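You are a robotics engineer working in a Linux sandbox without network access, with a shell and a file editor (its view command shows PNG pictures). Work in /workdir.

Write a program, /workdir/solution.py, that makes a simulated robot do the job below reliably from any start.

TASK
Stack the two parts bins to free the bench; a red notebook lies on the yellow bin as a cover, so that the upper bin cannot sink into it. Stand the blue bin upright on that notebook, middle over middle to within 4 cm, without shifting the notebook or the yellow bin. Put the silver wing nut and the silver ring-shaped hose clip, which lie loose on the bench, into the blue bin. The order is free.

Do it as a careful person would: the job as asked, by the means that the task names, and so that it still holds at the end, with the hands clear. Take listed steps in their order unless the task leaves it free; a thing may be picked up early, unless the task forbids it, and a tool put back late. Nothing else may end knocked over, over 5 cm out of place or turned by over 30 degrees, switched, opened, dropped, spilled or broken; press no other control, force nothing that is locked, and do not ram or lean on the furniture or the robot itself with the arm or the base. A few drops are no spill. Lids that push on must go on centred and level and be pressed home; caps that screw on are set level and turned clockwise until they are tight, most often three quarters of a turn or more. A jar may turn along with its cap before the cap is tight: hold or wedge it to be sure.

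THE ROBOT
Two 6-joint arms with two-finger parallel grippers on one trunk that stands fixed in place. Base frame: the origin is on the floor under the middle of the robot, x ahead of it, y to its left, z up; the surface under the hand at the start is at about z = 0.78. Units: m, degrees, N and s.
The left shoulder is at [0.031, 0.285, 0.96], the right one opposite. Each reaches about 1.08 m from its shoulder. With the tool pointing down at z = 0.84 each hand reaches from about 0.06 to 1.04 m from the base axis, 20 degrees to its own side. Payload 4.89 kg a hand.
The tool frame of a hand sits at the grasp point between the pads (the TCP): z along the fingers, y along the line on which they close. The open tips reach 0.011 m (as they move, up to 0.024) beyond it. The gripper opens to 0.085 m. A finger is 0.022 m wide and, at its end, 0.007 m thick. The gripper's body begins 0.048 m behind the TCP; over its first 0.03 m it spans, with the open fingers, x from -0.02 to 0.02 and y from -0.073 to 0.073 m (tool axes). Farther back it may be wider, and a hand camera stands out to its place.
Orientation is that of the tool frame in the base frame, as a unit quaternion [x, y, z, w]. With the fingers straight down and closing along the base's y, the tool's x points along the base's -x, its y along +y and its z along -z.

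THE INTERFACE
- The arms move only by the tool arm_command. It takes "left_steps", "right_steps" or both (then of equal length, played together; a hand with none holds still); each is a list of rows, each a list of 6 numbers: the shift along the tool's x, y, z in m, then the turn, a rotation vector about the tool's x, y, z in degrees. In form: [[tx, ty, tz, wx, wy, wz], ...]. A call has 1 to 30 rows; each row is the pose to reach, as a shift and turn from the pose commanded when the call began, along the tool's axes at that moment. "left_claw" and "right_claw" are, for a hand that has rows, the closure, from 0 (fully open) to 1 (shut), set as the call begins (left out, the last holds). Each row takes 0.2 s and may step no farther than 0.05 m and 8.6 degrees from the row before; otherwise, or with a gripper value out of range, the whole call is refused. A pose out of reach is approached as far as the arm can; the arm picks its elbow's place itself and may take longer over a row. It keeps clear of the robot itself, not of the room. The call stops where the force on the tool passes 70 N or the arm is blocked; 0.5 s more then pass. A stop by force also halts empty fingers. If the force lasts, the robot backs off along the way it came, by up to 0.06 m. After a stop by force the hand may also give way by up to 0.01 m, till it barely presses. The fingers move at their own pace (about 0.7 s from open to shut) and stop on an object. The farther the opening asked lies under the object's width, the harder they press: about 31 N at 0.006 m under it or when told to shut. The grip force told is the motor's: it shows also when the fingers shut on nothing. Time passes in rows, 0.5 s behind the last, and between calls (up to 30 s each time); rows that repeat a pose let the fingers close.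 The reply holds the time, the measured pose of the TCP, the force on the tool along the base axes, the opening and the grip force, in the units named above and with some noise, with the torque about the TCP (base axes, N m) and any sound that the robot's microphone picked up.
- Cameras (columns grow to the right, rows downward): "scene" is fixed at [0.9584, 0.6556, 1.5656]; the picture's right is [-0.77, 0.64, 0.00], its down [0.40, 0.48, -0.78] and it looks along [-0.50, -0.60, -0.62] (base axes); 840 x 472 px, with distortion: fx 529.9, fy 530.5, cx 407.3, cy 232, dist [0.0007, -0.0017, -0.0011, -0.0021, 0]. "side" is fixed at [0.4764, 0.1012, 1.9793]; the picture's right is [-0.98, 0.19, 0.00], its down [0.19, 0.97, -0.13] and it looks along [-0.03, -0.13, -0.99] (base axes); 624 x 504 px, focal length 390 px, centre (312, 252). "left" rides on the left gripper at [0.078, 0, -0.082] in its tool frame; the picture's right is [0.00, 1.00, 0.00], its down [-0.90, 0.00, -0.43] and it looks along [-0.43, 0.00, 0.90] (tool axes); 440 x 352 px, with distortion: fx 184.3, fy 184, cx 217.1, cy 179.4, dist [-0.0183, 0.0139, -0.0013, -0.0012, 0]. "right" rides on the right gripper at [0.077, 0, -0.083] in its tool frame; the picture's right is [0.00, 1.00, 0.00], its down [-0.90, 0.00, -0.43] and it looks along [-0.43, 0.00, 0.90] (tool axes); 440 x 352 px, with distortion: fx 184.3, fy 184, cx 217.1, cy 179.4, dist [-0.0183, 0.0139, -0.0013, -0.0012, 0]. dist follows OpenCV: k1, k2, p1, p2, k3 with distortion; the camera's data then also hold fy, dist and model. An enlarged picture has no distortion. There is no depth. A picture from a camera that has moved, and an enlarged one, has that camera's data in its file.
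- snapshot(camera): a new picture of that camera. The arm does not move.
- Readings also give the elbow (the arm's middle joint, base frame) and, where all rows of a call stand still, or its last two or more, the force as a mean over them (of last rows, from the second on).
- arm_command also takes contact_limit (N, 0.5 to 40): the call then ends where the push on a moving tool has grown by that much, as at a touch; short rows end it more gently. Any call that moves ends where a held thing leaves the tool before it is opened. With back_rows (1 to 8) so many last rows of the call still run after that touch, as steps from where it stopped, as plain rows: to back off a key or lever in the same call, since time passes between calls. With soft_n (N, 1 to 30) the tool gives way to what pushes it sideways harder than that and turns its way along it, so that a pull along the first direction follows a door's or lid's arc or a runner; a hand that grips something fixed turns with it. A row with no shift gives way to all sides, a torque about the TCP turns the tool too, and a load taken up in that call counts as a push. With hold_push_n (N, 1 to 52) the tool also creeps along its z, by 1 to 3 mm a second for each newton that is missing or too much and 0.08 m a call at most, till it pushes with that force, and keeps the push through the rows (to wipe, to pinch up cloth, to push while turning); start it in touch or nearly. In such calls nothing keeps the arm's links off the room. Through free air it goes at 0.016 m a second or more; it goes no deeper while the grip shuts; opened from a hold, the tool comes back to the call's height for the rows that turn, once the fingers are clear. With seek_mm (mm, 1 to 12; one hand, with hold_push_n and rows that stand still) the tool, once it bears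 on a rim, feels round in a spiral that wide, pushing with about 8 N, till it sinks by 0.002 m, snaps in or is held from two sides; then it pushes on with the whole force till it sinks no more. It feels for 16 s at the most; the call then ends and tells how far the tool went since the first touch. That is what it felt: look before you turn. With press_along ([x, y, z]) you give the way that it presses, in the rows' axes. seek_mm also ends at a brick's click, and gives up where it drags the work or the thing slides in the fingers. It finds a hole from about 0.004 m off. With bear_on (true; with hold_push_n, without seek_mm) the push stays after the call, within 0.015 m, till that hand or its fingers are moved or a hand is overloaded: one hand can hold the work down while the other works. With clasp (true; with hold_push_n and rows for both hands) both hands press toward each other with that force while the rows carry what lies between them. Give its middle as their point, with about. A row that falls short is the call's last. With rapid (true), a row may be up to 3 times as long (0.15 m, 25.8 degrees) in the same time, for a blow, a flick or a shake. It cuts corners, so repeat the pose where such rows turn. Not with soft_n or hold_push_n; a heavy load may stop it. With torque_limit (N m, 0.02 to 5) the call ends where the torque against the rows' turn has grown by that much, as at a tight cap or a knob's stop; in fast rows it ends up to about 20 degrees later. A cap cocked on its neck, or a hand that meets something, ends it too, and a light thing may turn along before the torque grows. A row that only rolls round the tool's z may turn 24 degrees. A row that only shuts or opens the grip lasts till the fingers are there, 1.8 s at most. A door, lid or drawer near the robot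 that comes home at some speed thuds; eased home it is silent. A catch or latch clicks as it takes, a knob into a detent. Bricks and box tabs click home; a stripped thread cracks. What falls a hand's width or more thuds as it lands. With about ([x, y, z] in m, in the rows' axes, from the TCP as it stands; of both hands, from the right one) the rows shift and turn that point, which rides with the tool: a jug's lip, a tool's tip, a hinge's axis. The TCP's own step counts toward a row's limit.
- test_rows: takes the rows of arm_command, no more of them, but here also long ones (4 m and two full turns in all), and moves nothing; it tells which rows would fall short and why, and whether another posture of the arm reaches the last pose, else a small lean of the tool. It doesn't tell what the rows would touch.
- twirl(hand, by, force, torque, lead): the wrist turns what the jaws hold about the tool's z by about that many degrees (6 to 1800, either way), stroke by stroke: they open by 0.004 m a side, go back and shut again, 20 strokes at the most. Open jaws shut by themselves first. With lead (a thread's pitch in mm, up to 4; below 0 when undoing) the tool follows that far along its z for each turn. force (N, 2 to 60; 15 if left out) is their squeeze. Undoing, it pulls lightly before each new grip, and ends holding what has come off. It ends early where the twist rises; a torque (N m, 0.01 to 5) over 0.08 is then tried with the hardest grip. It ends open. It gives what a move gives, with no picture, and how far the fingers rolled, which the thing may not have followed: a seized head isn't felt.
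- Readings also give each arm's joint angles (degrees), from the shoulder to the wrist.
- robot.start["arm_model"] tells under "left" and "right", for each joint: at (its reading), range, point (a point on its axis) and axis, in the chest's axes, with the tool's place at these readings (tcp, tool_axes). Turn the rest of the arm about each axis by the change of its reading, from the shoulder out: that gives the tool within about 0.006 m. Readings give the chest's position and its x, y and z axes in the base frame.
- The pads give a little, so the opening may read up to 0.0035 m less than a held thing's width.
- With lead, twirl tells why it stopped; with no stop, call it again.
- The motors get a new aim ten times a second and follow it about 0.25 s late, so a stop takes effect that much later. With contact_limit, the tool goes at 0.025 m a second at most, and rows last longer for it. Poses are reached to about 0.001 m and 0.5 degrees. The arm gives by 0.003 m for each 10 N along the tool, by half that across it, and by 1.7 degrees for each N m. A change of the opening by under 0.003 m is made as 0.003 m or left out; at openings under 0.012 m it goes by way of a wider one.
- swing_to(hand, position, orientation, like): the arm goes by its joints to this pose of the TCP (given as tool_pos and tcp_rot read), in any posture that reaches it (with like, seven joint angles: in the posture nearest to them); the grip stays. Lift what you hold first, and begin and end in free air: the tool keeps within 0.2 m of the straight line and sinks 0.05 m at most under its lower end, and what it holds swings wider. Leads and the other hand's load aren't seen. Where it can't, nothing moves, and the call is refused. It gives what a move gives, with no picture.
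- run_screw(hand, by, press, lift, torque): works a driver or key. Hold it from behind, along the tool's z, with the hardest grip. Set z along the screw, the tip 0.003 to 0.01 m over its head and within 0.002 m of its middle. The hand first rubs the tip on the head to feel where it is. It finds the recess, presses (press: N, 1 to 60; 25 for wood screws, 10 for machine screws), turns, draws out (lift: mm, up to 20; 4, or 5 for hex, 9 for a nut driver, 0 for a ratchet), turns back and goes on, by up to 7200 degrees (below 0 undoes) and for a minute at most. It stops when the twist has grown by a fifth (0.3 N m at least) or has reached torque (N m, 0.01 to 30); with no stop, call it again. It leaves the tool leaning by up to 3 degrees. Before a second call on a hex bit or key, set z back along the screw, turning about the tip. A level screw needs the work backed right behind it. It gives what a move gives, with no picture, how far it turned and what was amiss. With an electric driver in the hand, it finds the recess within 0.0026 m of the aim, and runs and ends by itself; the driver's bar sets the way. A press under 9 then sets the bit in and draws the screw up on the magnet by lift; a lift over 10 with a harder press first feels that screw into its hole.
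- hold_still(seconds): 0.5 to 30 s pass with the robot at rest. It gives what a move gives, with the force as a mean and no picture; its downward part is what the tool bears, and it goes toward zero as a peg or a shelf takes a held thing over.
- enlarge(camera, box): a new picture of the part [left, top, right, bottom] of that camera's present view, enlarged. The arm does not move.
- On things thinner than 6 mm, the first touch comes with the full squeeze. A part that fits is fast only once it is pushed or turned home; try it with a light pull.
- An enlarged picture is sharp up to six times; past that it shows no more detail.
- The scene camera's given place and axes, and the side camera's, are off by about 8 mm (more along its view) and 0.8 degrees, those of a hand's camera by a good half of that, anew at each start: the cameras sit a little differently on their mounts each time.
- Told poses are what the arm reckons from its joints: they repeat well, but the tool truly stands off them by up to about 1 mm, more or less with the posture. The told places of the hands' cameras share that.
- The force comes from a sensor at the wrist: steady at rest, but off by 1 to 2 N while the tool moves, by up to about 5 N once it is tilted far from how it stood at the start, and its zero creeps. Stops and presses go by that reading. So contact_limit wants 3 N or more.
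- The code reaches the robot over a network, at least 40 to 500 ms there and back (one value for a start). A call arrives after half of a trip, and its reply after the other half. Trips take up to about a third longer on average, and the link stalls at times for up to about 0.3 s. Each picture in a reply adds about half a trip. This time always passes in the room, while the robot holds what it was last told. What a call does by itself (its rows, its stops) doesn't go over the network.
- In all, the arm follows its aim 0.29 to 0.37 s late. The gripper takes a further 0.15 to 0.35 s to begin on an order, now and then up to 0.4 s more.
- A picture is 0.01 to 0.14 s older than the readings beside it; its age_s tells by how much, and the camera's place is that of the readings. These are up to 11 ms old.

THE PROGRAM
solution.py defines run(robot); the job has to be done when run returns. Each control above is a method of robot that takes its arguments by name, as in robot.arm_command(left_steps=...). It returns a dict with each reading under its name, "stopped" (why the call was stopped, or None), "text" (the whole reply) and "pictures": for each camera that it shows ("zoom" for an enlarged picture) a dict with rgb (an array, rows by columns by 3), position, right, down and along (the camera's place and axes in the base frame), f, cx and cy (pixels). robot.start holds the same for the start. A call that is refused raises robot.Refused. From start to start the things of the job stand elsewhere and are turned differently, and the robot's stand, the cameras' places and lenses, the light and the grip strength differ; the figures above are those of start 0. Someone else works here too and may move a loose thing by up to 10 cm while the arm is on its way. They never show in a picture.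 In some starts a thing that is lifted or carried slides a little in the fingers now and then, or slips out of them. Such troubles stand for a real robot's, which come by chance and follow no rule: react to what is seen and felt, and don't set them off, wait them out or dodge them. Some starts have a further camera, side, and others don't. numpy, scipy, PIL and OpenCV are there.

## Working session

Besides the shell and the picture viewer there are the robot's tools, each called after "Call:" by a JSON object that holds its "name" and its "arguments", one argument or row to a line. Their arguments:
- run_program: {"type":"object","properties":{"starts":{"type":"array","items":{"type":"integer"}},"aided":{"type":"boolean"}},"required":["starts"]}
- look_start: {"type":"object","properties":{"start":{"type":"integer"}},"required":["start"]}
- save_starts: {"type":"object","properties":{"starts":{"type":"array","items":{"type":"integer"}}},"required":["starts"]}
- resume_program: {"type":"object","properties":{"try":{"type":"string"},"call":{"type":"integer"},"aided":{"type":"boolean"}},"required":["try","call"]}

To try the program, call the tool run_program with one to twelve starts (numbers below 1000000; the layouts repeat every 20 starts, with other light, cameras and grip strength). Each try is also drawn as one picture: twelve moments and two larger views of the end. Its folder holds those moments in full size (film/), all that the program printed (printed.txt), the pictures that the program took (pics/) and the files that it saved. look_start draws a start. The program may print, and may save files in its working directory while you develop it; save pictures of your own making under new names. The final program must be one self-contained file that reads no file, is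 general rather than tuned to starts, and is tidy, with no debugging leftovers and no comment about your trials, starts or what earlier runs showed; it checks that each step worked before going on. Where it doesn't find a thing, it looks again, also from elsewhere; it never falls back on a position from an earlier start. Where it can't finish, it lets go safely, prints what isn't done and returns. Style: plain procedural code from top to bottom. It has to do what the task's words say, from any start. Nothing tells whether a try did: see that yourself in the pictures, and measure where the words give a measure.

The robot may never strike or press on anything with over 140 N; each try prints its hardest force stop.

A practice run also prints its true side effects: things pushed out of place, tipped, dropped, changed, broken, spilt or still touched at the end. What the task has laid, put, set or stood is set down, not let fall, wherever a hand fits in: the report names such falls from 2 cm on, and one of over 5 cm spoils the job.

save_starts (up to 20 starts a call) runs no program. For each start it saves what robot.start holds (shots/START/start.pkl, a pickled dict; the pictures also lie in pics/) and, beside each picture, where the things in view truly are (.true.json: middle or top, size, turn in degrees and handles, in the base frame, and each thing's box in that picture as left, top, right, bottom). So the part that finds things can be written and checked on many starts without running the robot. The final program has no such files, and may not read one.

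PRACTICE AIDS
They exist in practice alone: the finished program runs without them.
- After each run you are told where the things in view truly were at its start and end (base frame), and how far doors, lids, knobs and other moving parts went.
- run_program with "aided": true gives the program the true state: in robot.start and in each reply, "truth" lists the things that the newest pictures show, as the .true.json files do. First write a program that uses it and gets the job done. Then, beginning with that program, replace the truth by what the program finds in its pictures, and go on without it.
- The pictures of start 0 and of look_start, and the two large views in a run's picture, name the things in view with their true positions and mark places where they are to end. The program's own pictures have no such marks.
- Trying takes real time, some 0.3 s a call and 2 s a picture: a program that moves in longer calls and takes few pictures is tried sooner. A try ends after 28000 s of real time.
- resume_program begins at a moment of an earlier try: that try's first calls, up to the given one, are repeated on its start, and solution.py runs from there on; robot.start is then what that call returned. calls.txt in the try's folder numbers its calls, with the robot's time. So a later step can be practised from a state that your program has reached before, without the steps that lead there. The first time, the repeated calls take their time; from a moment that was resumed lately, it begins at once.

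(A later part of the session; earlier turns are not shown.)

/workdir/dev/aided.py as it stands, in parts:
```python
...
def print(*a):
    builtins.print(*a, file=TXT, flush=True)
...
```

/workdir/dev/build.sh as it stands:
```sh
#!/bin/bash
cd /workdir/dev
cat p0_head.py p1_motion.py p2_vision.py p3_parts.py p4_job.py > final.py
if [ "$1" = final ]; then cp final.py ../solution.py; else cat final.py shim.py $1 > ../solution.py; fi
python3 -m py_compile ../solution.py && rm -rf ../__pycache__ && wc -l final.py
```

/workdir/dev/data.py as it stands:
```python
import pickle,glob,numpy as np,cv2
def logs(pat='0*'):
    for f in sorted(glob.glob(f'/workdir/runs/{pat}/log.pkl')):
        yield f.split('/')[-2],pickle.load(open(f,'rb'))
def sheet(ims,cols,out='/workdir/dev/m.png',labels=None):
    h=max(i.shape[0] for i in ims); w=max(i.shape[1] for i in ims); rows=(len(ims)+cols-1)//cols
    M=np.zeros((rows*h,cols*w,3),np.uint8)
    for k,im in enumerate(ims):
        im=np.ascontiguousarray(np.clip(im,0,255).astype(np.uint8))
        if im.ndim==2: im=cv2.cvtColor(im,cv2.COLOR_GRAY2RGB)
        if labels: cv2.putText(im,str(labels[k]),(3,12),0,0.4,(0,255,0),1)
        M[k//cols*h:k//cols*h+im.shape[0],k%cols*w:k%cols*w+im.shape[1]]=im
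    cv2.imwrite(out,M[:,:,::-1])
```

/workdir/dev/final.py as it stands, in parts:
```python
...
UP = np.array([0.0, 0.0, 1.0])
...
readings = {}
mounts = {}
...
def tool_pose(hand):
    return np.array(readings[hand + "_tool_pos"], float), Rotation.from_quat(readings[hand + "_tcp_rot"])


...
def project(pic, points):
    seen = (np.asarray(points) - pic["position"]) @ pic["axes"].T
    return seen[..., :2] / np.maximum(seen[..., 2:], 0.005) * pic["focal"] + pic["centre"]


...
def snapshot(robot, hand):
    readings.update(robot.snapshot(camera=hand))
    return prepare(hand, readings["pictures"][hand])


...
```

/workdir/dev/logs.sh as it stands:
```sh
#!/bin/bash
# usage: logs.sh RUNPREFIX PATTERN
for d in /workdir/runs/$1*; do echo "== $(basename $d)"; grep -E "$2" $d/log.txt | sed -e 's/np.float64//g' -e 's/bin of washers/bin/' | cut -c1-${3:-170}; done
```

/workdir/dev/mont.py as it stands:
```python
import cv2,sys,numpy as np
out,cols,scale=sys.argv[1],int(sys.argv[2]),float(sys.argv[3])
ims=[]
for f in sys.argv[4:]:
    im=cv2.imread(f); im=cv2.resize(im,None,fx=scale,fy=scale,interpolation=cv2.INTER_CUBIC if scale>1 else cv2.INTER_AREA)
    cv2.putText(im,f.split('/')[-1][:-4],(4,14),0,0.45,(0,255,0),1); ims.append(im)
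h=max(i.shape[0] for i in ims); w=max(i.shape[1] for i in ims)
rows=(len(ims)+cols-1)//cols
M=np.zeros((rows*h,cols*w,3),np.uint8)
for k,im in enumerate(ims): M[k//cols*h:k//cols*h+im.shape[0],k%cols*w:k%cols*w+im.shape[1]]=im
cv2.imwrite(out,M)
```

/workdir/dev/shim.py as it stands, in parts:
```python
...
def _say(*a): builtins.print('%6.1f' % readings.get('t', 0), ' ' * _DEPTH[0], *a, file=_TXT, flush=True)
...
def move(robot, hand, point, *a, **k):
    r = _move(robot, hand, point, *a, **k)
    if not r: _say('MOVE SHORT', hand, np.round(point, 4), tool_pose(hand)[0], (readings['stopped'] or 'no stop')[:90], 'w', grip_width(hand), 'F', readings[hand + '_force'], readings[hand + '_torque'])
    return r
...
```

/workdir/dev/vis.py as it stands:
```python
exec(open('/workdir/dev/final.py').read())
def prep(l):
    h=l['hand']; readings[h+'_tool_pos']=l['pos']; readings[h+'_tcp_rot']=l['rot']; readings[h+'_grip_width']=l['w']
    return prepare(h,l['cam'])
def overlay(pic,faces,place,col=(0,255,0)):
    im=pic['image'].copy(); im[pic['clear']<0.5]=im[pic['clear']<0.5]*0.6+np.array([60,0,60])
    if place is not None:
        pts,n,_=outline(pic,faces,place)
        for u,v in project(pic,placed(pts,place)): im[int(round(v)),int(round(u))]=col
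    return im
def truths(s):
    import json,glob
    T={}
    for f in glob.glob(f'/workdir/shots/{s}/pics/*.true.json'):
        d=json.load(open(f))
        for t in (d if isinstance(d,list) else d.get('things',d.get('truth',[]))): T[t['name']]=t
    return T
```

```bash
cd /workdir; for s in 3 7; do echo == $s; sed -n '/put_in_bin wing/,$p' runs/010_start$s/log.txt | grep -vE "look = |> scan|> find_part|> pick_part|fits" | cut -c1-200 | head -45; done
```

```text
== 3
  60.7  > put_in_bin wing nut [ 0.6333 -0.0026  0.918  90.116 ] [  0.6414  -0.0022   0.918  269.81  ]
  64.5    scan_bench = (<hose2 0.75 [ 0.658  0.364  0.78  65.   ] err 2.9> <wing0 0.58 [ 0.561  0.116  0.78  36.   ] err 4.5> <wing1 0.38 [  0.837   0.317   0.78  322.   ] err 346.4> <wing1 0.33 [  0.
  64.5    look_closer = <wing0 0.58 [ 0.561  0.116  0.78  38.   ] err 4.5>
  64.5   find_part = <wing0 0.58 [ 0.561  0.116  0.78  38.   ] err 4.5>
  64.5    plan_grasp = ((-112 -30) 0.04)
  79.3    look_closer = <wing0 0.54 [ 0.555  0.111  0.78  38.   ] err 3.4>
  81.2    look_closer = None
  83.1   pick_part = False
  90.8    scan_bench = (<hose2 0.75 [ 0.657  0.364  0.78  65.   ] err 2.6> <wing0 0.57 [ 0.56   0.116  0.78  38.   ] err 3.9> <wing1 0.38 [  0.837   0.317   0.78  320.   ] err 345.7> <wing1 0.33 [  0.
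  90.8    look_closer = <wing0 0.58 [ 0.56   0.116  0.78  38.   ] err 3.9>
  90.8   find_part = <wing0 0.58 [ 0.56   0.116  0.78  38.   ] err 3.9>
  90.8    plan_grasp = ((-112 -30) 0.04)
 104.7    look_closer = <wing0 0.54 [ 0.555  0.111  0.78  38.   ] err 3.8>
 106.7    look_closer = None
 108.6   pick_part = False
 116.2    scan_bench = (<hose2 0.76 [ 0.658  0.364  0.78  70.   ] err 3.1> <wing0 0.57 [ 0.561  0.117  0.78  38.   ] err 4.6> <wing1 0.39 [  0.837   0.318   0.78  322.   ] err 346.5> <wing1 0.33 [  0.
 116.2    look_closer = <wing0 0.57 [ 0.561  0.116  0.78  36.   ] err 4.2>
 116.2   find_part = <wing0 0.57 [ 0.561  0.116  0.78  36.   ] err 4.2>
 116.2    plan_grasp = ((-114 -30) 0.04)
 130.8    look_closer = <wing0 0.53 [ 0.554  0.111  0.78  40.   ] err 3.7>
 132.8    look_closer = None
 134.8   pick_part = False
 142.3    scan_bench = (<hose2 0.76 [ 0.658  0.365  0.78  60.   ] err 3.2> <wing0 0.57 [ 0.561  0.116  0.78  36.   ] err 4.4> <wing1 0.39 [  0.837   0.317   0.78  322.   ] err 346.5> <wing0 0.32 [  0.
 142.3    look_closer = <wing0 0.58 [ 0.56   0.116  0.78  38.   ] err 4.1>
 142.3   find_part = <wing0 0.58 [ 0.56   0.116  0.78  38.   ] err 4.1>
 142.3    plan_grasp = ((-112 -30) 0.04)
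 156.4    look_closer = <wing0 0.54 [ 0.555  0.111  0.78  38.   ] err 3.5>
 158.3    look_closer = None
 160.2   pick_part = False
 167.8    scan_bench = (<hose2 0.75 [ 0.658  0.364  0.78  75.   ] err 3.1> <wing0 0.58 [ 0.561  0.116  0.78  38.   ] err 4.5> <wing1 0.39 [  0.837   0.317   0.78  320.   ] err 346.2> <wing1 0.32 [  0.
 167.8    look_closer = <wing0 0.56 [ 0.56   0.117  0.78  38.   ] err 4.2>
 167.8   find_part = <wing0 0.56 [ 0.56   0.117  0.78  38.   ] err 4.2>
 167.8    plan_grasp = ((-112 -30) 0.04)
 182.7    look_closer = <wing0 0.54 [ 0.555  0.111  0.78  38.   ] err 3.4>
 184.6    look_closer = None
 186.6   pick_part = False
 194.1    scan_bench = (<hose2 0.76 [ 0.658  0.365  0.78  60.   ] err 3.1> <wing0 0.58 [ 0.561  0.117  0.78  38.   ] err 4.4> <wing1 0.39 [  0.838   0.317   0.78  320.   ] err 346.4> <wing1 0.33 [  0.
 194.1    look_closer = <wing0 0.57 [ 0.56   0.116  0.78  36.   ] err 4.1>
 194.1   find_part = <wing0 0.57 [ 0.56   0.116  0.78  36.   ] err 4.1>
 194.1    plan_grasp = ((-114 -30) 0.04)
 209.7    look_closer = <wing0 0.54 [ 0.555  0.111  0.78  38.   ] err 3.6>
 211.6    look_closer = None
 213.6   pick_part = False
 221.3    scan_bench = (<hose2 0.76 [ 0.658  0.364  0.78  70.   ] err 3.1> <wing0 0.57 [ 0.561  0.116  0.78  36.   ] err 4.4> <wing1 0.38 [  0.838   0.317   0.78  320.   ] err 346.4> <wing1 0.31 [  0.
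 221.3    look_closer = <wing0 0.57 [ 0.561  0.116  0.78  36.   ] err 4.4>
== 7
  60.7  > put_in_bin wing nut [ 0.6774 -0.0527  0.918  90.3236] [  0.6839  -0.0528   0.918  270.2309]
  65.0    scan_bench = (<hose2 0.73 [  0.548   0.383   0.78  270.   ] err 1.6> <wing0 0.62 [ 0.726  0.053  0.78  -2.   ] err 3.5> <hose2 0.39 [  0.868   0.475   0.78  345.   ] err 331.4> <wing1 0.36 [
  65.0    look_closer = <wing0 0.63 [ 0.726  0.053  0.78  -2.   ] err 3.5>
  65.0   find_part = <wing0 0.63 [ 0.726  0.053  0.78  -2.   ] err 3.5>
  65.0    plan_grasp = ((-92 -30) 0.058)
  81.3    look_closer = <wing0 0.60 [0.73  0.052 0.78  0.   ] err 1.2>
  83.5     TRUTH wing nut [0.792, 0.095, 0.79] -8.0 0
  83.5    look_closer = None
  85.4   pick_part = False
  92.4      TRUTH wing nut [0.799, 0.1, 0.79] -12.0 0
  92.4    scan_bench = (<hose2 0.72 [  0.548   0.383   0.78  270.   ] err 1.4> <wing0 0.56 [  0.795   0.103   0.78  170.   ] err 4.7> <hose2 0.37 [  0.868   0.476   0.78  350.   ] err 331.6> <wing1 0.
  92.4    look_closer = <wing0 0.56 [  0.795   0.103   0.78  168.   ] err 4.7>
  92.4   find_part = <wing0 0.56 [  0.795   0.103   0.78  168.   ] err 4.7>
  92.4    plan_grasp = ((-22 -35) 0.036)
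 106.3    look_closer = <wing0 0.52 [  0.797   0.101   0.78  168.   ] err 2.4>
 108.3    look_closer = None
 110.2   pick_part = False
 115.2    scan_bench = (<hose2 0.71 [  0.548   0.383   0.78  265.   ] err 1.4> <wing0 0.57 [  0.795   0.103   0.78  168.   ] err 4.7> <hose2 0.37 [  0.868   0.475   0.78  350.   ] err 331.6> <wing1 0.
 115.2    look_closer = <wing0 0.55 [  0.795   0.103   0.78  168.   ] err 4.8>
 115.2   find_part = <wing0 0.55 [  0.795   0.103   0.78  168.   ] err 4.8>
 115.2    plan_grasp = ((-22 -35) 0.036)
 129.5    look_closer = <wing0 0.53 [  0.796   0.102   0.78  168.   ] err 3.2>
 131.5    look_closer = None
 133.4   pick_part = False
 138.4    scan_bench = (<hose2 0.73 [  0.548   0.383   0.78  265.   ] err 1.6> <wing0 0.56 [  0.795   0.103   0.78  168.   ] err 4.7> <hose2 0.37 [  0.868   0.476   0.78  350.   ] err 331.7> <wing1 0.
 138.4    look_closer = <wing0 0.55 [  0.795   0.103   0.78  168.   ] err 4.7>
 138.4   find_part = <wing0 0.55 [  0.795   0.103   0.78  168.   ] err 4.7>
 138.4    plan_grasp = ((-22 -35) 0.036)
 151.1    look_closer = <wing0 0.53 [  0.796   0.102   0.78  168.   ] err 3.0>
 153.1    look_closer = None
 155.0   pick_part = False
 160.0    scan_bench = (<hose2 0.72 [  0.548   0.383   0.78  265.   ] err 1.5> <wing0 0.56 [  0.795   0.102   0.78  168.   ] err 4.5> <hose2 0.38 [  0.868   0.475   0.78  350.   ] err 331.8> <wing1 0.
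 160.0    look_closer = <wing0 0.55 [  0.795   0.102   0.78  170.   ] err 4.6>
 160.0   find_part = <wing0 0.55 [  0.795   0.102   0.78  170.   ] err 4.6>
 160.0    plan_grasp = ((-30 -25) 0.038)
 173.8    look_closer = <wing0 0.56 [  0.797   0.101   0.78  168.   ] err 2.5>
 175.7    look_closer = None
 177.6   pick_part = False
 182.6    scan_bench = (<hose2 0.73 [  0.548   0.383   0.78  265.   ] err 1.7> <wing0 0.57 [  0.795   0.102   0.78  170.   ] err 4.6> <hose2 0.38 [  0.868   0.475   0.78  345.   ] err 331.6> <wing1 0.
 182.6    look_closer = <wing0 0.55 [  0.795   0.103   0.78  168.   ] err 5.1>
 182.6   find_part = <wing0 0.55 [  0.795   0.103   0.78  168.   ] err 5.1>
 182.6    plan_grasp = ((-22 -35) 0.036)
 197.2    look_closer = <wing0 0.53 [  0.797   0.102   0.78  168.   ] err 2.7>
 199.2    look_closer = None
 201.1   pick_part = False
```

```bash
cd /workdir; for s in 6 12; do echo == $s; sed -n '/put_in_bin wing/,$p' runs/010_start$s/log.txt | grep -vE "look = |> scan|> find_part|> pick_part|fits|find_part =|> carry|> lower|outline" | cut -c1-170 | head -42; done; for s in 1 2 4; do echo == $s; grep -E "TRUTH|pick_part =|carry_part =|lower_part =|None|MOVE|plan_grasp" runs/010_start$s/log.txt | cut -c1-170; done
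```

```text
== 6
  60.1  > put_in_bin wing nut [ 0.6807 -0.0545  0.918  90.0183] [  0.6839  -0.0577   0.918  269.7139]
  64.0    scan_bench = (<hose2 0.64 [  0.687   0.331   0.78  210.   ] err 8.6> <wing0 0.61 [ 0.541  0.094  0.78  80.   ] err 2.5> <wing1 0.38 [ 0.665  0.346  0.78  84.   
  64.0    look_closer = <wing0 0.61 [ 0.541  0.094  0.78  80.   ] err 2.5>
  64.0    plan_grasp = ((-100 -10) 0.034)
  78.3    look_closer = <wing0 0.61 [ 0.539  0.093  0.78  80.   ] err 1.0>
  80.3    look_closer = <wing0 0.61 [ 0.539  0.093  0.78  80.   ] err 0.6>
  85.8    set_fingers = 0.0123
  85.8   pick_part = True
  92.7    MOVE SHORT left [0.7199 0.1422 1.088 ] [0.72   0.1415 0.9087] stopped in row 5 (left hand): the held thing left the tool; the commanded pose is now the  w 0.0 F
  92.7   carry_part = False
  98.6      TRUTH wing nut [0.834, 0.171, 0.788] -96.0 114
  98.6    scan_bench = (<hose2 0.64 [  0.686   0.331   0.78  220.   ] err 8.5> <wing1 0.57 [ 0.835  0.168  0.78  84.   ] err 3.1> <wing1 0.37 [  0.832   0.222   0.78  320
  98.6    look_closer = <wing1 0.50 [ 0.835  0.168  0.78  84.   ] err 3.0>
  98.6    plan_grasp = ((84 5) 0.044)
 112.8    look_closer = <wing1 0.53 [ 0.831  0.172  0.78  84.   ] err 2.7>
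 114.9    look_closer = <wing1 0.53 [ 0.831  0.171  0.78  84.   ] err 3.2>
 120.5    set_fingers = 0.0101
 120.5   pick_part = True
 121.9    MOVE SHORT left [0.8322 0.1778 0.8728] [0.8309 0.1783 0.8666] no stop w 0.0084 F [0.1, 0.1, 0.2] [-0.01, 0.04, 0.0]
 121.9   carry_part = False
 123.5   MOVE SHORT left [0.8309 0.1783 1.098 ] [0.8313 0.1778 1.0014] stopped in row 5 (left hand): the held thing left the tool; the commanded pose is now the  w 0.0 F 
 138.2   MOVE SHORT left [0.6837 0.1625 0.795 ] [0.684  0.1627 0.805 ] stopped in row 9 (left hand): the force on the tool changed by as much as was asked; the c w 0.0 F 
 139.9   set_fingers = 0.0199
 147.8      TRUTH wing nut [0.826, 0.177, 0.789] -86.0 90
 147.8    scan_bench = (<hose2 0.63 [  0.686   0.331   0.78  220.   ] err 8.5> <wing1 0.39 [ 0.823  0.173  0.78  80.   ] err 4.8> <wing1 0.38 [  0.836   0.224   0.78  318
 147.8    look_closer = None
 147.8    look_closer = None
 147.8    look_closer = None
 159.7    scan_bin = (<wing0 0.35 [ 0.578 -0.067  0.922 96.   ] err 348.3> <wing0 0.34 [ 0.637 -0.04   0.922 84.   ] err 288.0> <wing0 0.32 [  0.602  -0.114   0.922 166. 
 159.7    look_closer = None
 159.7    look_closer = None
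 171.5    scan_bench = (<wing0 0.50 [  0.834  -0.498   0.78  120.   ] err 674.6>)
 171.5    look_closer = <wing0 0.49 [  0.834  -0.498   0.78  120.   ] err 674.7>
 171.5    plan_grasp = ((-60 0) 0.034)
 180.4    look_closer = <wing0 0.41 [  0.827  -0.499   0.78  106.   ] err 675.9>
 182.5    look_closer = <wing0 0.43 [  0.829  -0.501   0.78  134.   ] err 678.1>
 185.8    MOVE SHORT right [ 0.8293 -0.5011  0.8055] [ 0.8296 -0.5017  0.8225] stopped in row 1 (right hand): the force on the tool changed by as much as was asked; the  
 187.1    set_fingers = 0.034
 188.6   pick_part = False
 196.9    scan_bench = (<hose2 0.64 [  0.686   0.331   0.78  220.   ] err 8.5> <wing1 0.43 [ 0.823  0.174  0.78  82.   ] err 4.5> <wing1 0.36 [  0.884   0.111   0.78  224
 196.9    look_closer = None
 196.9    look_closer = None
== 12
  61.8  > put_in_bin wing nut [ 0.5819 -0.0048  0.918  89.935 ] [  0.5919  -0.0077   0.918  269.9346]
  66.5    scan_bench = (<hose2 0.63 [  0.632   0.192   0.78  230.   ] err 3.6> <wing0 0.61 [ 0.52   0.153  0.78  24.   ] err 2.1> <wing1 0.39 [  0.731   0.389   0.78  320
  66.5    look_closer = <wing0 0.60 [ 0.52   0.153  0.78  24.   ] err 2.1>
  66.5    plan_grasp = ((-136 -5) 0.038)
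  83.0    look_closer = <wing0 0.61 [ 0.516  0.155  0.78  22.   ] err 2.5>
  85.7    look_closer = <wing0 0.63 [ 0.517  0.155  0.78  24.   ] err 2.0>
  92.2    set_fingers = 0
  94.3    set_fingers = 0.0381
  96.0   pick_part = False
 104.4      TRUTH wing nut [0.588, 0.093, 0.79] -152.0 0
 104.4    scan_bench = (<hose2 0.62 [  0.632   0.192   0.78  230.   ] err 3.7> <wing0 0.58 [ 0.59   0.091  0.78  28.   ] err 2.7> <wing1 0.39 [  0.731   0.389   0.78  320
 104.4    look_closer = <wing0 0.63 [ 0.59   0.091  0.78  28.   ] err 2.7>
 104.4    plan_grasp = None
 104.4   pick_part = False
 114.5    scan_bench = (<hose2 0.64 [  0.632   0.192   0.78  235.   ] err 3.4> <wing0 0.58 [ 0.589  0.091  0.78  28.   ] err 2.4> <wing1 0.40 [  0.731   0.389   0.78  320
 114.5    look_closer = <wing0 0.63 [ 0.589  0.091  0.78  28.   ] err 2.4>
 114.5    plan_grasp = None
 114.5   pick_part = False
 124.9    scan_bench = (<hose2 0.64 [  0.632   0.193   0.78  235.   ] err 2.9> <wing0 0.59 [ 0.589  0.092  0.78  28.   ] err 1.8> <wing1 0.40 [  0.731   0.389   0.78  320
 124.9    look_closer = <wing0 0.64 [ 0.589  0.092  0.78  28.   ] err 1.8>
 124.9    plan_grasp = ((-92 -35) 0.056)
 140.7    look_closer = <wing0 0.58 [ 0.586  0.093  0.78  30.   ] err 1.8>
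 143.5    look_closer = <wing0 0.55 [ 0.586  0.093  0.78  30.   ] err 1.9>
 150.1    set_fingers = 0.0028
 152.4    set_fingers = 0.0567
 154.1   pick_part = False
 162.2      TRUTH wing nut [0.587, 0.108, 0.79] -92.0 0
 162.2    scan_bench = (<hose2 0.64 [  0.632   0.193   0.78  235.   ] err 3.3> <wing0 0.63 [ 0.589  0.107  0.78  88.   ] err 2.0> <wing1 0.40 [  0.731   0.389   0.78  320
 162.2    look_closer = <wing0 0.62 [ 0.589  0.107  0.78  88.   ] err 2.0>
 162.2    plan_grasp = ((-92 -30) 0.034)
 179.8    look_closer = <wing0 0.64 [ 0.585  0.108  0.78  88.   ] err 2.2>
 182.5    look_closer = None
 185.1   pick_part = False
 192.5    scan_bench = (<hose2 0.63 [  0.632   0.193   0.78  235.   ] err 3.1> <wing0 0.62 [ 0.589  0.107  0.78  88.   ] err 2.0> <wing1 0.40 [  0.731   0.389   0.78  320
 192.5    look_closer = <wing0 0.62 [ 0.589  0.107  0.78  88.   ] err 2.0>
 192.5    plan_grasp = ((-92 -30) 0.034)
 209.6    look_closer = <wing0 0.65 [ 0.585  0.108  0.78  88.   ] err 1.8>
 212.1    look_closer = None
 214.6   pick_part = False
 222.2    scan_bench = (<hose2 0.64 [  0.632   0.192   0.78  235.   ] err 3.4> <wing0 0.62 [ 0.589  0.107  0.78  88.   ] err 2.1> <wing1 0.39 [  0.731   0.389   0.78  320
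 222.2    look_closer = <wing0 0.62 [ 0.588  0.107  0.78  88.   ] err 1.7>
 222.2    plan_grasp = ((-92 -30) 0.034)
== 1
  46.0   MOVE SHORT right [0.6164 0.1187 0.795 ] [0.6164 0.1188 1.0166] stopped in row 2 (right hand): the force on the tool changed by as much as was asked; the  w 0.002
  57.1    TRUTH bin of washers [0.633, 0.046, 0.98] -90.0 0
  60.4    plan_grasp = ((-96 -25) 0.034)
  79.3   pick_part = True
  90.3   carry_part = True
  90.3    TRUTH wing nut [0.664, 0.045, 1.07] 179.0 25
  95.4    MOVE SHORT left [0.6678 0.0458 0.934 ] [0.6675 0.0463 0.952 ] stopped in row 3 (left hand): the force on the tool changed by as much as was asked; the c w 0.012
  95.4   lower_part = True
 101.0    TRUTH wing nut [0.659, 0.046, 0.931] 180.0 0
 101.0    plan_grasp = ((35 0) 0.066)
 112.4   pick_part = True
 120.6   carry_part = True
 120.6    TRUTH hose clip [0.627, 0.045, 1.071] 81.0 2
 126.1    MOVE SHORT left [0.6178 0.0458 0.934 ] [0.6183 0.0457 0.9457] stopped in row 3 (left hand): the force on the tool changed by as much as was asked; the c w 0.039
 126.1   lower_part = True
 131.2    TRUTH wing nut [0.658, 0.045, 0.927] 94.0 114
 131.2    TRUTH hose clip [0.629, 0.044, 0.928] 72.0 0
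== 2
  47.7   MOVE SHORT right [ 0.6448 -0.0767  0.795 ] [ 0.6452 -0.0769  1.0174] stopped in row 2 (right hand): the force on the tool changed by as much as was asked; the  w
  58.6    TRUTH bin of washers [0.627, -0.004, 0.98] 90.0 0
  62.7    plan_grasp = ((-76 -30) 0.058)
  83.9   pick_part = True
  95.5   carry_part = True
  95.5    TRUTH wing nut [0.593, -0.006, 1.072] -90.0 29
 101.5    MOVE SHORT left [ 0.5935 -0.0027  0.934 ] [ 0.594  -0.0029  0.9502] stopped in row 3 (left hand): the force on the tool changed by as much as was asked; the c w
 101.5   lower_part = True
 113.8    TRUTH wing nut [0.6, -0.003, 0.931] -90.0 0
 113.8    plan_grasp = ((-125 -5) 0.066)
 130.1   pick_part = True
 131.5    MOVE SHORT left [0.5468 0.163  0.8635] [0.5463 0.1632 0.8635] stopped in row 3 (left hand): the held thing left the tool; the commanded pose is now the  w 0.029
 131.5   carry_part = False
 148.1   MOVE SHORT left [0.6284 0.2159 0.795 ] [0.6294 0.2163 0.8051] stopped in row 9 (left hand): the force on the tool changed by as much as was asked; the c w 0.0 F 
 159.0      TRUTH hose clip [0.536, 0.157, 0.786] -51.0 0
 159.0    plan_grasp = ((-130 0) 0.066)
 179.5   pick_part = True
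 181.2    MOVE SHORT left [0.5435 0.1657 0.8635] [0.5438 0.1654 0.8633] stopped in row 3 (left hand): the held thing left the tool; the commanded pose is now the  w 0.026
 181.2   carry_part = False
 198.0   MOVE SHORT left [0.629  0.2155 0.795 ] [0.6295 0.2154 0.8043] stopped in row 9 (left hand): the force on the tool changed by as much as was asked; the c w 0.0 F 
 209.0      TRUTH hose clip [0.659, 0.167, 0.786] 31.0 0
 209.0    plan_grasp = ((-60 0) 0.066)
 227.5   pick_part = True
 229.1    MOVE SHORT left [0.656  0.1717 0.8637] [0.6561 0.1724 0.8633] stopped in row 3 (left hand): the held thing left the tool; the commanded pose is now the  w 0.030
 229.1   carry_part = False
 245.6   MOVE SHORT left [0.6292 0.216  0.795 ] [0.6293 0.217  0.8044] stopped in row 9 (left hand): the force on the tool changed by as much as was asked; the c w 0.0 F 
 254.4      TRUTH hose clip [0.609, 0.166, 0.785] -79.0 175
 254.4    plan_grasp = ((-140 0) 0.066)
 276.5   pick_part = True
 285.5   carry_part = True
 285.5    TRUTH hose clip [0.647, -0.007, 1.069] -114.0 175
 291.6    MOVE SHORT left [ 0.6435 -0.0028  0.934 ] [ 0.6442 -0.0028  0.9456] stopped in row 3 (left hand): the force on the tool changed by as much as was asked; the c w
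 291.6   lower_part = True
 303.7    TRUTH hose clip [0.648, -0.005, 0.926] -114.0 175
== 4
  42.9   MOVE SHORT right [ 0.6168 -0.0277  0.795 ] [ 0.6171 -0.0276  1.0099] stopped in row 2 (right hand): the force on the tool changed by as much as was asked; the  w
  52.9    TRUTH bin of washers [0.631, 0.046, 0.98] -90.0 0
  56.5    plan_grasp = ((-44 0) 0.034)
  68.3    look_closer = None
  69.8   pick_part = False
  73.4    plan_grasp = ((-44 0) 0.034)
  84.3    look_closer = None
  85.9   pick_part = False
  89.5    plan_grasp = ((-44 0) 0.034)
 100.5    look_closer = None
 102.1   pick_part = False
 105.7    plan_grasp = ((-44 0) 0.034)
 123.5   pick_part = True
 132.9   carry_part = True
 132.9    TRUTH wing nut [0.666, 0.044, 1.074] 180.0 0
 138.4    MOVE SHORT left [0.6666 0.0456 0.934 ] [0.6675 0.0455 0.9468] stopped in row 3 (left hand): the force on the tool changed by as much as was asked; the c w 0.012
 138.4   lower_part = True
 143.9    TRUTH wing nut [0.667, 0.045, 0.931] 180.0 0
 143.9    plan_grasp = ((-25 0) 0.066)
 155.8   pick_part = True
 164.5   carry_part = True
 164.5    TRUTH hose clip [0.62, 0.042, 1.069] 49.0 0
 170.0    MOVE SHORT left [0.6166 0.0456 0.934 ] [0.6169 0.0453 0.9459] stopped in row 3 (left hand): the force on the tool changed by as much as was asked; the c w 0.042
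 170.0   lower_part = True
 175.5    TRUTH hose clip [0.62, 0.042, 0.928] 49.0 0
```

```bash
cd /workdir; cat > dev/x_probe.py <<'E'


def run(robot):
    readings.update(robot.start)
    def rep(tag):
        t = {x['name']: x for x in readings.get('truth', [])}
        b = t.get('bin of washers', {})
        print(tag, readings['t'], readings['right_tool_pos'], readings['right_grip_width'], readings['right_finger_force'], readings['right_force'], readings['right_torque'], b.get('centre'), b.get('yaw'), b.get('tilt'))
    rep('start')
    for cam in ('right', 'scene'):
        readings.update(robot.snapshot(camera=cam)); rep(cam)
    for k in range(3):
        readings.update(robot.hold_still(seconds=1)); rep('hold')
E
dev/build.sh x_probe.py
```

```text
958 final.py
```

Call:
{"name": "resume_program", "arguments": {
  "try": "010_start5",
  "call": 30,
  "aided": true
}}

```text
start 5: the program ran to its end; ended at 62 s after 5 calls; force stops 0; side effects: washer tipped; parts bin is still touched; picture: runs/011_start5/film.png
truly, at the start (base frame, m): bin of washers middle [0.717, -0.317, 0.842], turned 100.0 degrees; notebook middle [0.68, 0.0, 0.911], turned -90.0 degrees; wing nut middle [0.561, 0.152, 0.79], turned -33.0 degrees; hose clip middle [0.641, 0.279, 0.786], turned 80.0 degrees
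truly, at the end (base frame, m): bin of washers middle [0.686, -0.291, 0.972], turned 85.0 degrees; notebook middle [0.68, 0.0, 0.911], turned -90.0 degrees; wing nut middle [0.561, 0.152, 0.79], turned -33.0 degrees; hose clip middle [0.641, 0.279, 0.786], turned 80.0 degrees; washer middle [0.78, -0.353, 0.93], turned 62.0 degrees; washer middle [0.75, -0.31, 0.916], turned 136.0 degrees; washer middle [0.782, -0.331, 0.922], turned -85.0 degrees; washer middle [0.741, -0.281, 0.907], turned 79.0 degrees; washer middle [0.782, -0.309, 0.914], turned 157.0 degrees; washer middle [0.762, -0.291, 0.909], turned -125.0 degrees; washer middle [0.767, -0.279, 0.907], turned -116.0 degrees; washer middle [0.724, -0.26, 0.898], turned -28.0 degrees; washer middle [0.786, -0.287, 0.906], turned -47.0 degrees; washer middle [0.752, -0.262, 0.9], turned -141.0 degrees; washer middle [0.767, -0.27, 0.901], turned 63.0 degrees; washer middle [0.784, -0.264, 0.9], turned -173.0 degrees
truly, parts that move: clamp lever turns from 0 (shut) to 75 (open) degrees: 0 at the start, 0 to 0 on the way, 0 at the end; black star knob turns from 0 (shut) to 270 (open) degrees: 0 at the start, 0 to 0 on the way, 0 at the end; front hold-down finger turns from 0 (shut) to 80 (open) degrees: 0 at the start, 0 to 0 on the way, 0 at the end; front probe tip slides from 0 (shut) to 4 (open) mm: 3.2 at the start, 3.2 to 3.2 on the way, 3.2 at the end; brass thumb screw turns from 0 (shut) to 360 (open) degrees: 0 at the start, 0 to 0 on the way, 0 at the end
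start 57.0 [0.6964, -0.3411, 1.07] 0.0055 19.9 [0.0, 0.3, -5.1] [-0.21, 0.0, -0.01] [0.686, -0.291, 0.972] 85.0 20
right 57.0 [0.6964, -0.3411, 1.07] 0.0055 19.9 [0.0, 0.3, -5.1] [-0.21, 0.0, -0.01] [0.686, -0.291, 0.972] 85.0 20
scene 57.0 [0.6964, -0.3411, 1.07] 0.0055 19.9 [0.0, 0.3, -5.1] [-0.21, 0.0, -0.01] [0.686, -0.291, 0.972] 85.0 20
hold 58.9 [0.6964, -0.3414, 1.07] 0.0055 19.7 [0.1, 0.2, -5.1] [-0.23, 0.02, -0.01] [0.686, -0.291, 0.972] 85.0 20
hold 60.5 [0.6964, -0.3413, 1.0699] 0.0055 19.8 [0.1, 0.0, -5.1] [-0.19, 0.02, -0.01] [0.686, -0.291, 0.972] 85.0 20
hold 62.1 [0.6964, -0.3414, 1.0699] 0.0055 19.6 [0.1, 0.5, -5.0] [-0.27, 0.01, -0.01] [0.686, -0.291, 0.972] 85.0 20
```

```bash
cd /workdir; ls runs/011_start5/pics; python3 dev/mont.py dev/m.png 2 1 runs/011_start5/pics/*right.png runs/011_start5/pics/*scene.png
```

```text
041_right.json
041_right.png
042_scene.json
042_scene.png
```

View /workdir/dev/m.png

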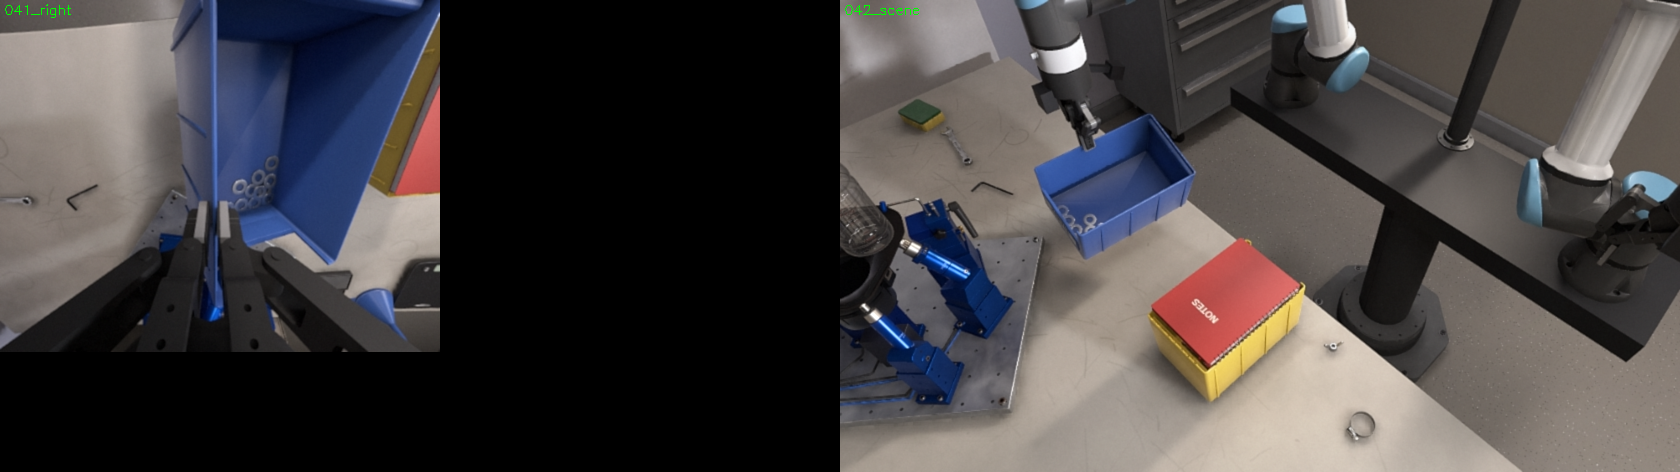

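```bash
cd /workdir; cat > dev/x_probe.py <<'E'


def rep(tag, name='bin of washers', hand='right'):
    t = {x['name']: x for x in readings.get('truth', [])}
    b = t.get(name, {})
    _say(tag, readings[hand + '_tool_pos'], readings[hand + '_grip_width'], readings[hand + '_finger_force'], readings[hand + '_force'], readings[hand + '_torque'], b.get('centre'), b.get('yaw'), b.get('tilt'), (readings.get('stopped') or '')[:60])
def run(robot):
    readings.update(robot.start)
    rep('start')
    for k in range(10):
        move(robot, 'right', tool_pose('right')[0] + 0.02 * UP, step=0.025); rep('up')
    for k in range(6):
        readings.update(robot.hold_still(seconds=2)); rep('hold')
E
dev/build.sh x_probe.py
```

```text
958 final.py
```

Call:
{"name": "resume_program", "arguments": {
  "try": "010_start5",
  "call": 17,
  "aided": true
}}

```text
start 5: the program ran to its end; ended at 60 s after 16 calls; force stops 0; side effects: none; picture: runs/012_start5/film.png
truly, at the start (base frame, m): bin of washers middle [0.717, -0.317, 0.842], turned 100.0 degrees; notebook middle [0.68, 0.0, 0.911], turned -90.0 degrees; wing nut middle [0.561, 0.152, 0.79], turned -33.0 degrees; hose clip middle [0.641, 0.279, 0.786], turned 80.0 degrees
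truly, at the end (base frame, m): bin of washers middle [0.716, -0.322, 0.842], turned 94.0 degrees; notebook middle [0.68, 0.0, 0.911], turned -90.0 degrees; wing nut middle [0.561, 0.152, 0.79], turned -33.0 degrees; hose clip middle [0.641, 0.279, 0.786], turned 80.0 degrees; clamp lever middle [0.924, -0.445, 0.954], turned to 0.0 degrees (shut 0.0, open 75.0); brass thumb screw middle [0.936, -0.453, 0.921], turned to 0.0 degrees (shut 0.0, open 360.0); black star knob middle [0.969, -0.427, 0.96], turned to 0.0 degrees (shut 0.0, open 270.0); front hold-down finger middle [0.996, -0.47, 1.019], turned to 0.0 degrees (shut 0.0, open 80.0); washer middle [0.771, -0.33, 0.785], turned 144.0 degrees; washer middle [0.795, -0.342, 0.785], turned 61.0 degrees; washer middle [0.818, -0.363, 0.785], turned 77.0 degrees; front probe tip middle [1.025, -0.405, 1.004], slid to 0.0032 (shut 0.0, open 0.004); washer middle [0.793, -0.317, 0.785], turned -135.0 degrees; washer middle [0.817, -0.332, 0.785], turned -65.0 degrees; washer middle [0.791, -0.293, 0.785], turned -132.0 degrees; washer middle [0.814, -0.308, 0.785], turned 163.0 degrees
truly, parts that move: clamp lever turns from 0 (shut) to 75 (open) degrees: 0 at the start, 0 to 0 on the way, 0 at the end; black star knob turns from 0 (shut) to 270 (open) degrees: 0 at the start, 0 to 0 on the way, 0 at the end; front hold-down finger turns from 0 (shut) to 80 (open) degrees: 0 at the start, 0 to 0 on the way, 0 at the end; front probe tip slides from 0 (shut) to 4 (open) mm: 3.2 at the start, 3.2 to 3.2 on the way, 3.2 at the end; brass thumb screw turns from 0 (shut) to 360 (open) degrees: 0 at the start, 0 to 0 on the way, 0 at the end
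```

Call:
{"name": "resume_program", "arguments": {
  "try": "010_start5",
  "call": 29,
  "aided": true
}}

```text
start 5: the program ran to its end; ended at 81 s after 16 calls; force stops 0; side effects: washer tipped; washer tipped; parts bin was dropped, not set down; picture: runs/013_start5/film.png
truly, at the start (base frame, m): bin of washers middle [0.717, -0.317, 0.842], turned 100.0 degrees; notebook middle [0.68, 0.0, 0.911], turned -90.0 degrees; wing nut middle [0.561, 0.152, 0.79], turned -33.0 degrees; hose clip middle [0.641, 0.279, 0.786], turned 80.0 degrees
truly, at the end (base frame, m): bin of washers middle [0.685, -0.358, 0.842], turned 91.0 degrees; notebook middle [0.68, 0.0, 0.911], turned -90.0 degrees; wing nut middle [0.561, 0.152, 0.79], turned -33.0 degrees; hose clip middle [0.641, 0.279, 0.786], turned 80.0 degrees; clamp lever middle [0.924, -0.445, 0.954], turned to 0.0 degrees (shut 0.0, open 75.0); washer middle [0.736, -0.36, 0.789], turned -83.0 degrees; washer middle [0.723, -0.321, 0.785], turned -8.0 degrees; washer middle [0.723, -0.367, 0.785], turned -143.0 degrees; washer middle [0.749, -0.358, 0.787], turned 21.0 degrees; washer middle [0.752, -0.316, 0.785], turned 30.0 degrees; washer middle [0.768, -0.349, 0.787], turned 78.0 degrees; black star knob middle [0.969, -0.427, 0.96], turned to 0.0 degrees (shut 0.0, open 270.0); washer middle [0.759, -0.387, 0.787], turned 111.0 degrees; brass thumb screw middle [0.936, -0.453, 0.921], turned to 0.0 degrees (shut 0.0, open 360.0); washer middle [0.78, -0.354, 0.785], turned -111.0 degrees; washer middle [0.783, -0.323, 0.785], turned 13.0 degrees
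truly, parts that move: clamp lever turns from 0 (shut) to 75 (open) degrees: 0 at the start, 0 to 0 on the way, 0 at the end; black star knob turns from 0 (shut) to 270 (open) degrees: 0 at the start, 0 to 0 on the way, 0 at the end; front hold-down finger turns from 0 (shut) to 80 (open) degrees: 0 at the start, 0 to 0 on the way, 0 at the end; front probe tip slides from 0 (shut) to 4 (open) mm: 3.2 at the start, 3.2 to 3.2 on the way, 3.2 at the end; brass thumb screw turns from 0 (shut) to 360 (open) degrees: 0 at the start, 0 to 0 on the way, 0 at the end
```

```bash
cd /workdir; dev/logs.sh 012 . 200; dev/logs.sh 013 . 200
```

```text
== 012_start5
  34.1  start [0.7473, -0.3878, 0.8719] 0.0032 17.2 [0.3, 0.3, 0.5] [0.27, 0.24, 0.09] [0.718, -0.319, 0.843] 99.0 0 
  35.2  up [0.7468, -0.3879, 0.8921] 0.0029 16.5 [0.4, 0.5, -4.8] [-0.34, -0.02, -0.01] [0.718, -0.32, 0.859] 99.0 3 
  36.3  up [0.7472, -0.3882, 0.9119] 0.0032 16.8 [-0.1, 0.4, -4.6] [-0.34, -0.1, -0.01] [0.718, -0.32, 0.88] 99.0 2 
  37.4  up [0.7471, -0.388, 0.9322] 0.0032 17.0 [0.3, -0.6, -5.0] [-0.22, -0.03, -0.01] [0.718, -0.32, 0.9] 99.0 2 
  38.5  up [0.7472, -0.3884, 0.952] 0.0099 0.1 [0.5, -0.3, -1.5] [0.02, 0.1, -0.01] [0.721, -0.336, 0.871] 99.0 17 
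  39.2  MOVE SHORT right [ 0.7472 -0.3884  0.972 ] [ 0.7472 -0.3878  0.9578] stopped in row 1 (right hand): the held thing left the tool; the commanded pose is now the w 0.0 F [-0.2, 0.4, -0.7] [-0.07
  39.2  up [0.7472, -0.3878, 0.9578] 0.0 15.1 [-0.2, 0.4, -0.7] [-0.07, -0.02, -0.02] [0.716, -0.322, 0.842] 94.0 0 stopped in row 1 (right hand): the held thing left the tool;
  40.3  up [0.7472, -0.3878, 0.9777] 0.0 15.7 [0.6, 0.8, -1.2] [-0.13, 0.09, 0.0] [0.716, -0.322, 0.842] 94.0 0 
  41.4  up [0.7474, -0.3879, 0.9978] 0.0 16.0 [0.1, 0.7, -1.1] [-0.11, 0.01, -0.01] [0.716, -0.322, 0.842] 94.0 0 
  42.6  up [0.7477, -0.3879, 1.0174] 0.0 15.5 [0.9, 0.1, -0.8] [-0.03, 0.12, -0.02] [0.716, -0.322, 0.842] 94.0 0 
  43.7  up [0.7473, -0.3879, 1.0381] 0.0 15.6 [0.6, 0.4, -0.6] [-0.08, 0.08, -0.02] [0.716, -0.322, 0.842] 94.0 0 
  44.8  up [0.7474, -0.3878, 1.0579] 0.0 16.0 [1.0, -0.1, -0.3] [0.01, 0.14, -0.01] [0.716, -0.322, 0.842] 94.0 0 
  47.4  hold [0.7474, -0.3877, 1.0577] 0.0 16.3 [0.5, -0.5, -0.4] [0.06, 0.06, -0.01] [0.716, -0.322, 0.842] 94.0 0 
  50.0  hold [0.7474, -0.3877, 1.0577] 0.0 15.9 [1.0, -0.4, -0.5] [0.05, 0.13, -0.01] [0.716, -0.322, 0.842] 94.0 0 
  52.6  hold [0.7474, -0.3877, 1.0577] 0.0 15.8 [0.9, 0.0, -0.3] [-0.01, 0.12, -0.01] [0.716, -0.322, 0.842] 94.0 0 
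  55.2  hold [0.7474, -0.3877, 1.0577] 0.0 15.3 [0.8, -0.2, -0.3] [0.03, 0.11, -0.01] [0.716, -0.322, 0.842] 94.0 0 
  57.8  hold [0.7474, -0.3877, 1.0577] 0.0 15.9 [0.8, -0.2, -0.6] [0.02, 0.11, -0.01] [0.716, -0.322, 0.842] 94.0 0 
  60.4  hold [0.7474, -0.3877, 1.0577] 0.0 15.8 [0.9, -0.3, -0.5] [0.04, 0.12, -0.01] [0.716, -0.322, 0.842] 94.0 0 
== 013_start5
  54.3  start [0.696, -0.3423, 0.8937] 0.0 15.5 [0.4, 0.3, 0.1] [-0.03, 0.07, 0.01] [0.685, -0.358, 0.842] 91.0 0 
  55.4  up [0.6957, -0.342, 0.9138] 0.0 15.1 [-0.2, 0.8, -0.4] [-0.11, -0.02, -0.02] [0.685, -0.358, 0.842] 91.0 0 
  56.5  up [0.6963, -0.3421, 0.9336] 0.0 15.2 [0.6, 0.1, -1.5] [-0.01, 0.09, -0.01] [0.685, -0.358, 0.842] 91.0 0 
  57.6  up [0.6964, -0.3414, 0.9535] 0.0 15.0 [0.1, -0.2, -0.4] [0.02, 0.01, 0.0] [0.685, -0.358, 0.842] 91.0 0 
  58.7  up [0.6964, -0.3411, 0.9738] 0.0 15.3 [0.2, 0.4, -0.7] [-0.06, 0.03, -0.02] [0.685, -0.358, 0.842] 91.0 0 
  59.9  up [0.696, -0.3413, 0.9938] 0.0 15.0 [0.2, -0.4, -0.8] [0.04, 0.02, -0.01] [0.685, -0.358, 0.842] 91.0 0 
  61.0  up [0.6961, -0.3415, 1.0139] 0.0 15.6 [-0.1, 0.6, -0.9] [-0.09, -0.01, -0.01] [0.685, -0.358, 0.842] 91.0 0 
  62.1  up [0.696, -0.3414, 1.0337] 0.0 15.2 [0.5, 0.4, -1.6] [-0.07, 0.07, -0.01] [0.685, -0.358, 0.842] 91.0 0 
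  63.2  up [0.6958, -0.3414, 1.0543] 0.0 14.9 [0.3, 0.6, -0.8] [-0.09, 0.02, -0.01] [0.685, -0.358, 0.842] 91.0 0 
  64.3  up [0.6959, -0.3412, 1.0736] 0.0 15.1 [-0.2, 0.8, -0.9] [-0.11, -0.02, -0.01] [0.685, -0.358, 0.842] 91.0 0 
  65.5  up [0.6961, -0.3413, 1.0938] 0.0 15.3 [0.0, 0.6, -1.0] [-0.1, 0.02, -0.01] [0.685, -0.358, 0.842] 91.0 0 
  68.0  hold [0.6962, -0.3413, 1.0938] 0.0 14.7 [-0.2, 0.5, -0.9] [-0.07, -0.02, -0.01] [0.685, -0.358, 0.842] 91.0 0 
  70.7  hold [0.6962, -0.3413, 1.0938] 0.0 15.2 [-0.2, 0.9, -1.0] [-0.13, -0.02, -0.01] [0.685, -0.358, 0.842] 91.0 0 
  73.2  hold [0.6962, -0.3413, 1.0938] 0.0 15.4 [0.0, 0.6, -0.9] [-0.09, 0.01, -0.02] [0.685, -0.358, 0.842] 91.0 0 
  75.8  hold [0.6962, -0.3413, 1.0938] 0.0 15.3 [-0.2, 0.4, -0.9] [-0.07, -0.03, -0.02] [0.685, -0.358, 0.842] 91.0 0 
  78.4  hold [0.6962, -0.3413, 1.0938] 0.0 15.1 [-0.4, 0.9, -0.8] [-0.14, -0.04, -0.01] [0.685, -0.358, 0.842] 91.0 0 
  81.0  hold [0.6962, -0.3413, 1.0938] 0.0 15.5 [-0.1, 0.7, -0.9] [-0.11, 0.0, -0.01] [0.685, -0.358, 0.842] 91.0 0 
```

```bash
cd /workdir/dev; cat > t10.py <<'E'
import sys
from data import *
exec(open('vis.py').read())
ims=[];labs=[]
for s,n in ((3,2),(4,4),(7,4),(12,10)):
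    for name,L in logs(f'010_start{s}'):
        mounts.clear(); k=0
        for l in L:
            pic=prep(l)
            if l['tag'].endswith('pick_part/look_closer'):
                k+=1
                if n-2<k<=n or (s==4 and k==1):
                    im=pic['image'].copy(); im[pic['clear']<0.5]=im[pic['clear']<0.5]*0.6+np.array([60,0,60])
                    t=l['truth']['wing nut']; p=project(pic,np.array(t['centre']))
                    cv2.circle(im,tuple(int(v) for v in p),4,(0,255,0),1)
                    ims.append(cv2.resize(im,None,fx=0.6,fy=0.6,interpolation=cv2.INTER_AREA)); labs.append(f'{s} {k} w{l["w"]} {im.shape} f{pic["focal"][0]:.0f}')
sheet(ims,3,labels=labs)
E
python3 t10.py
```

```text
(no output)
```

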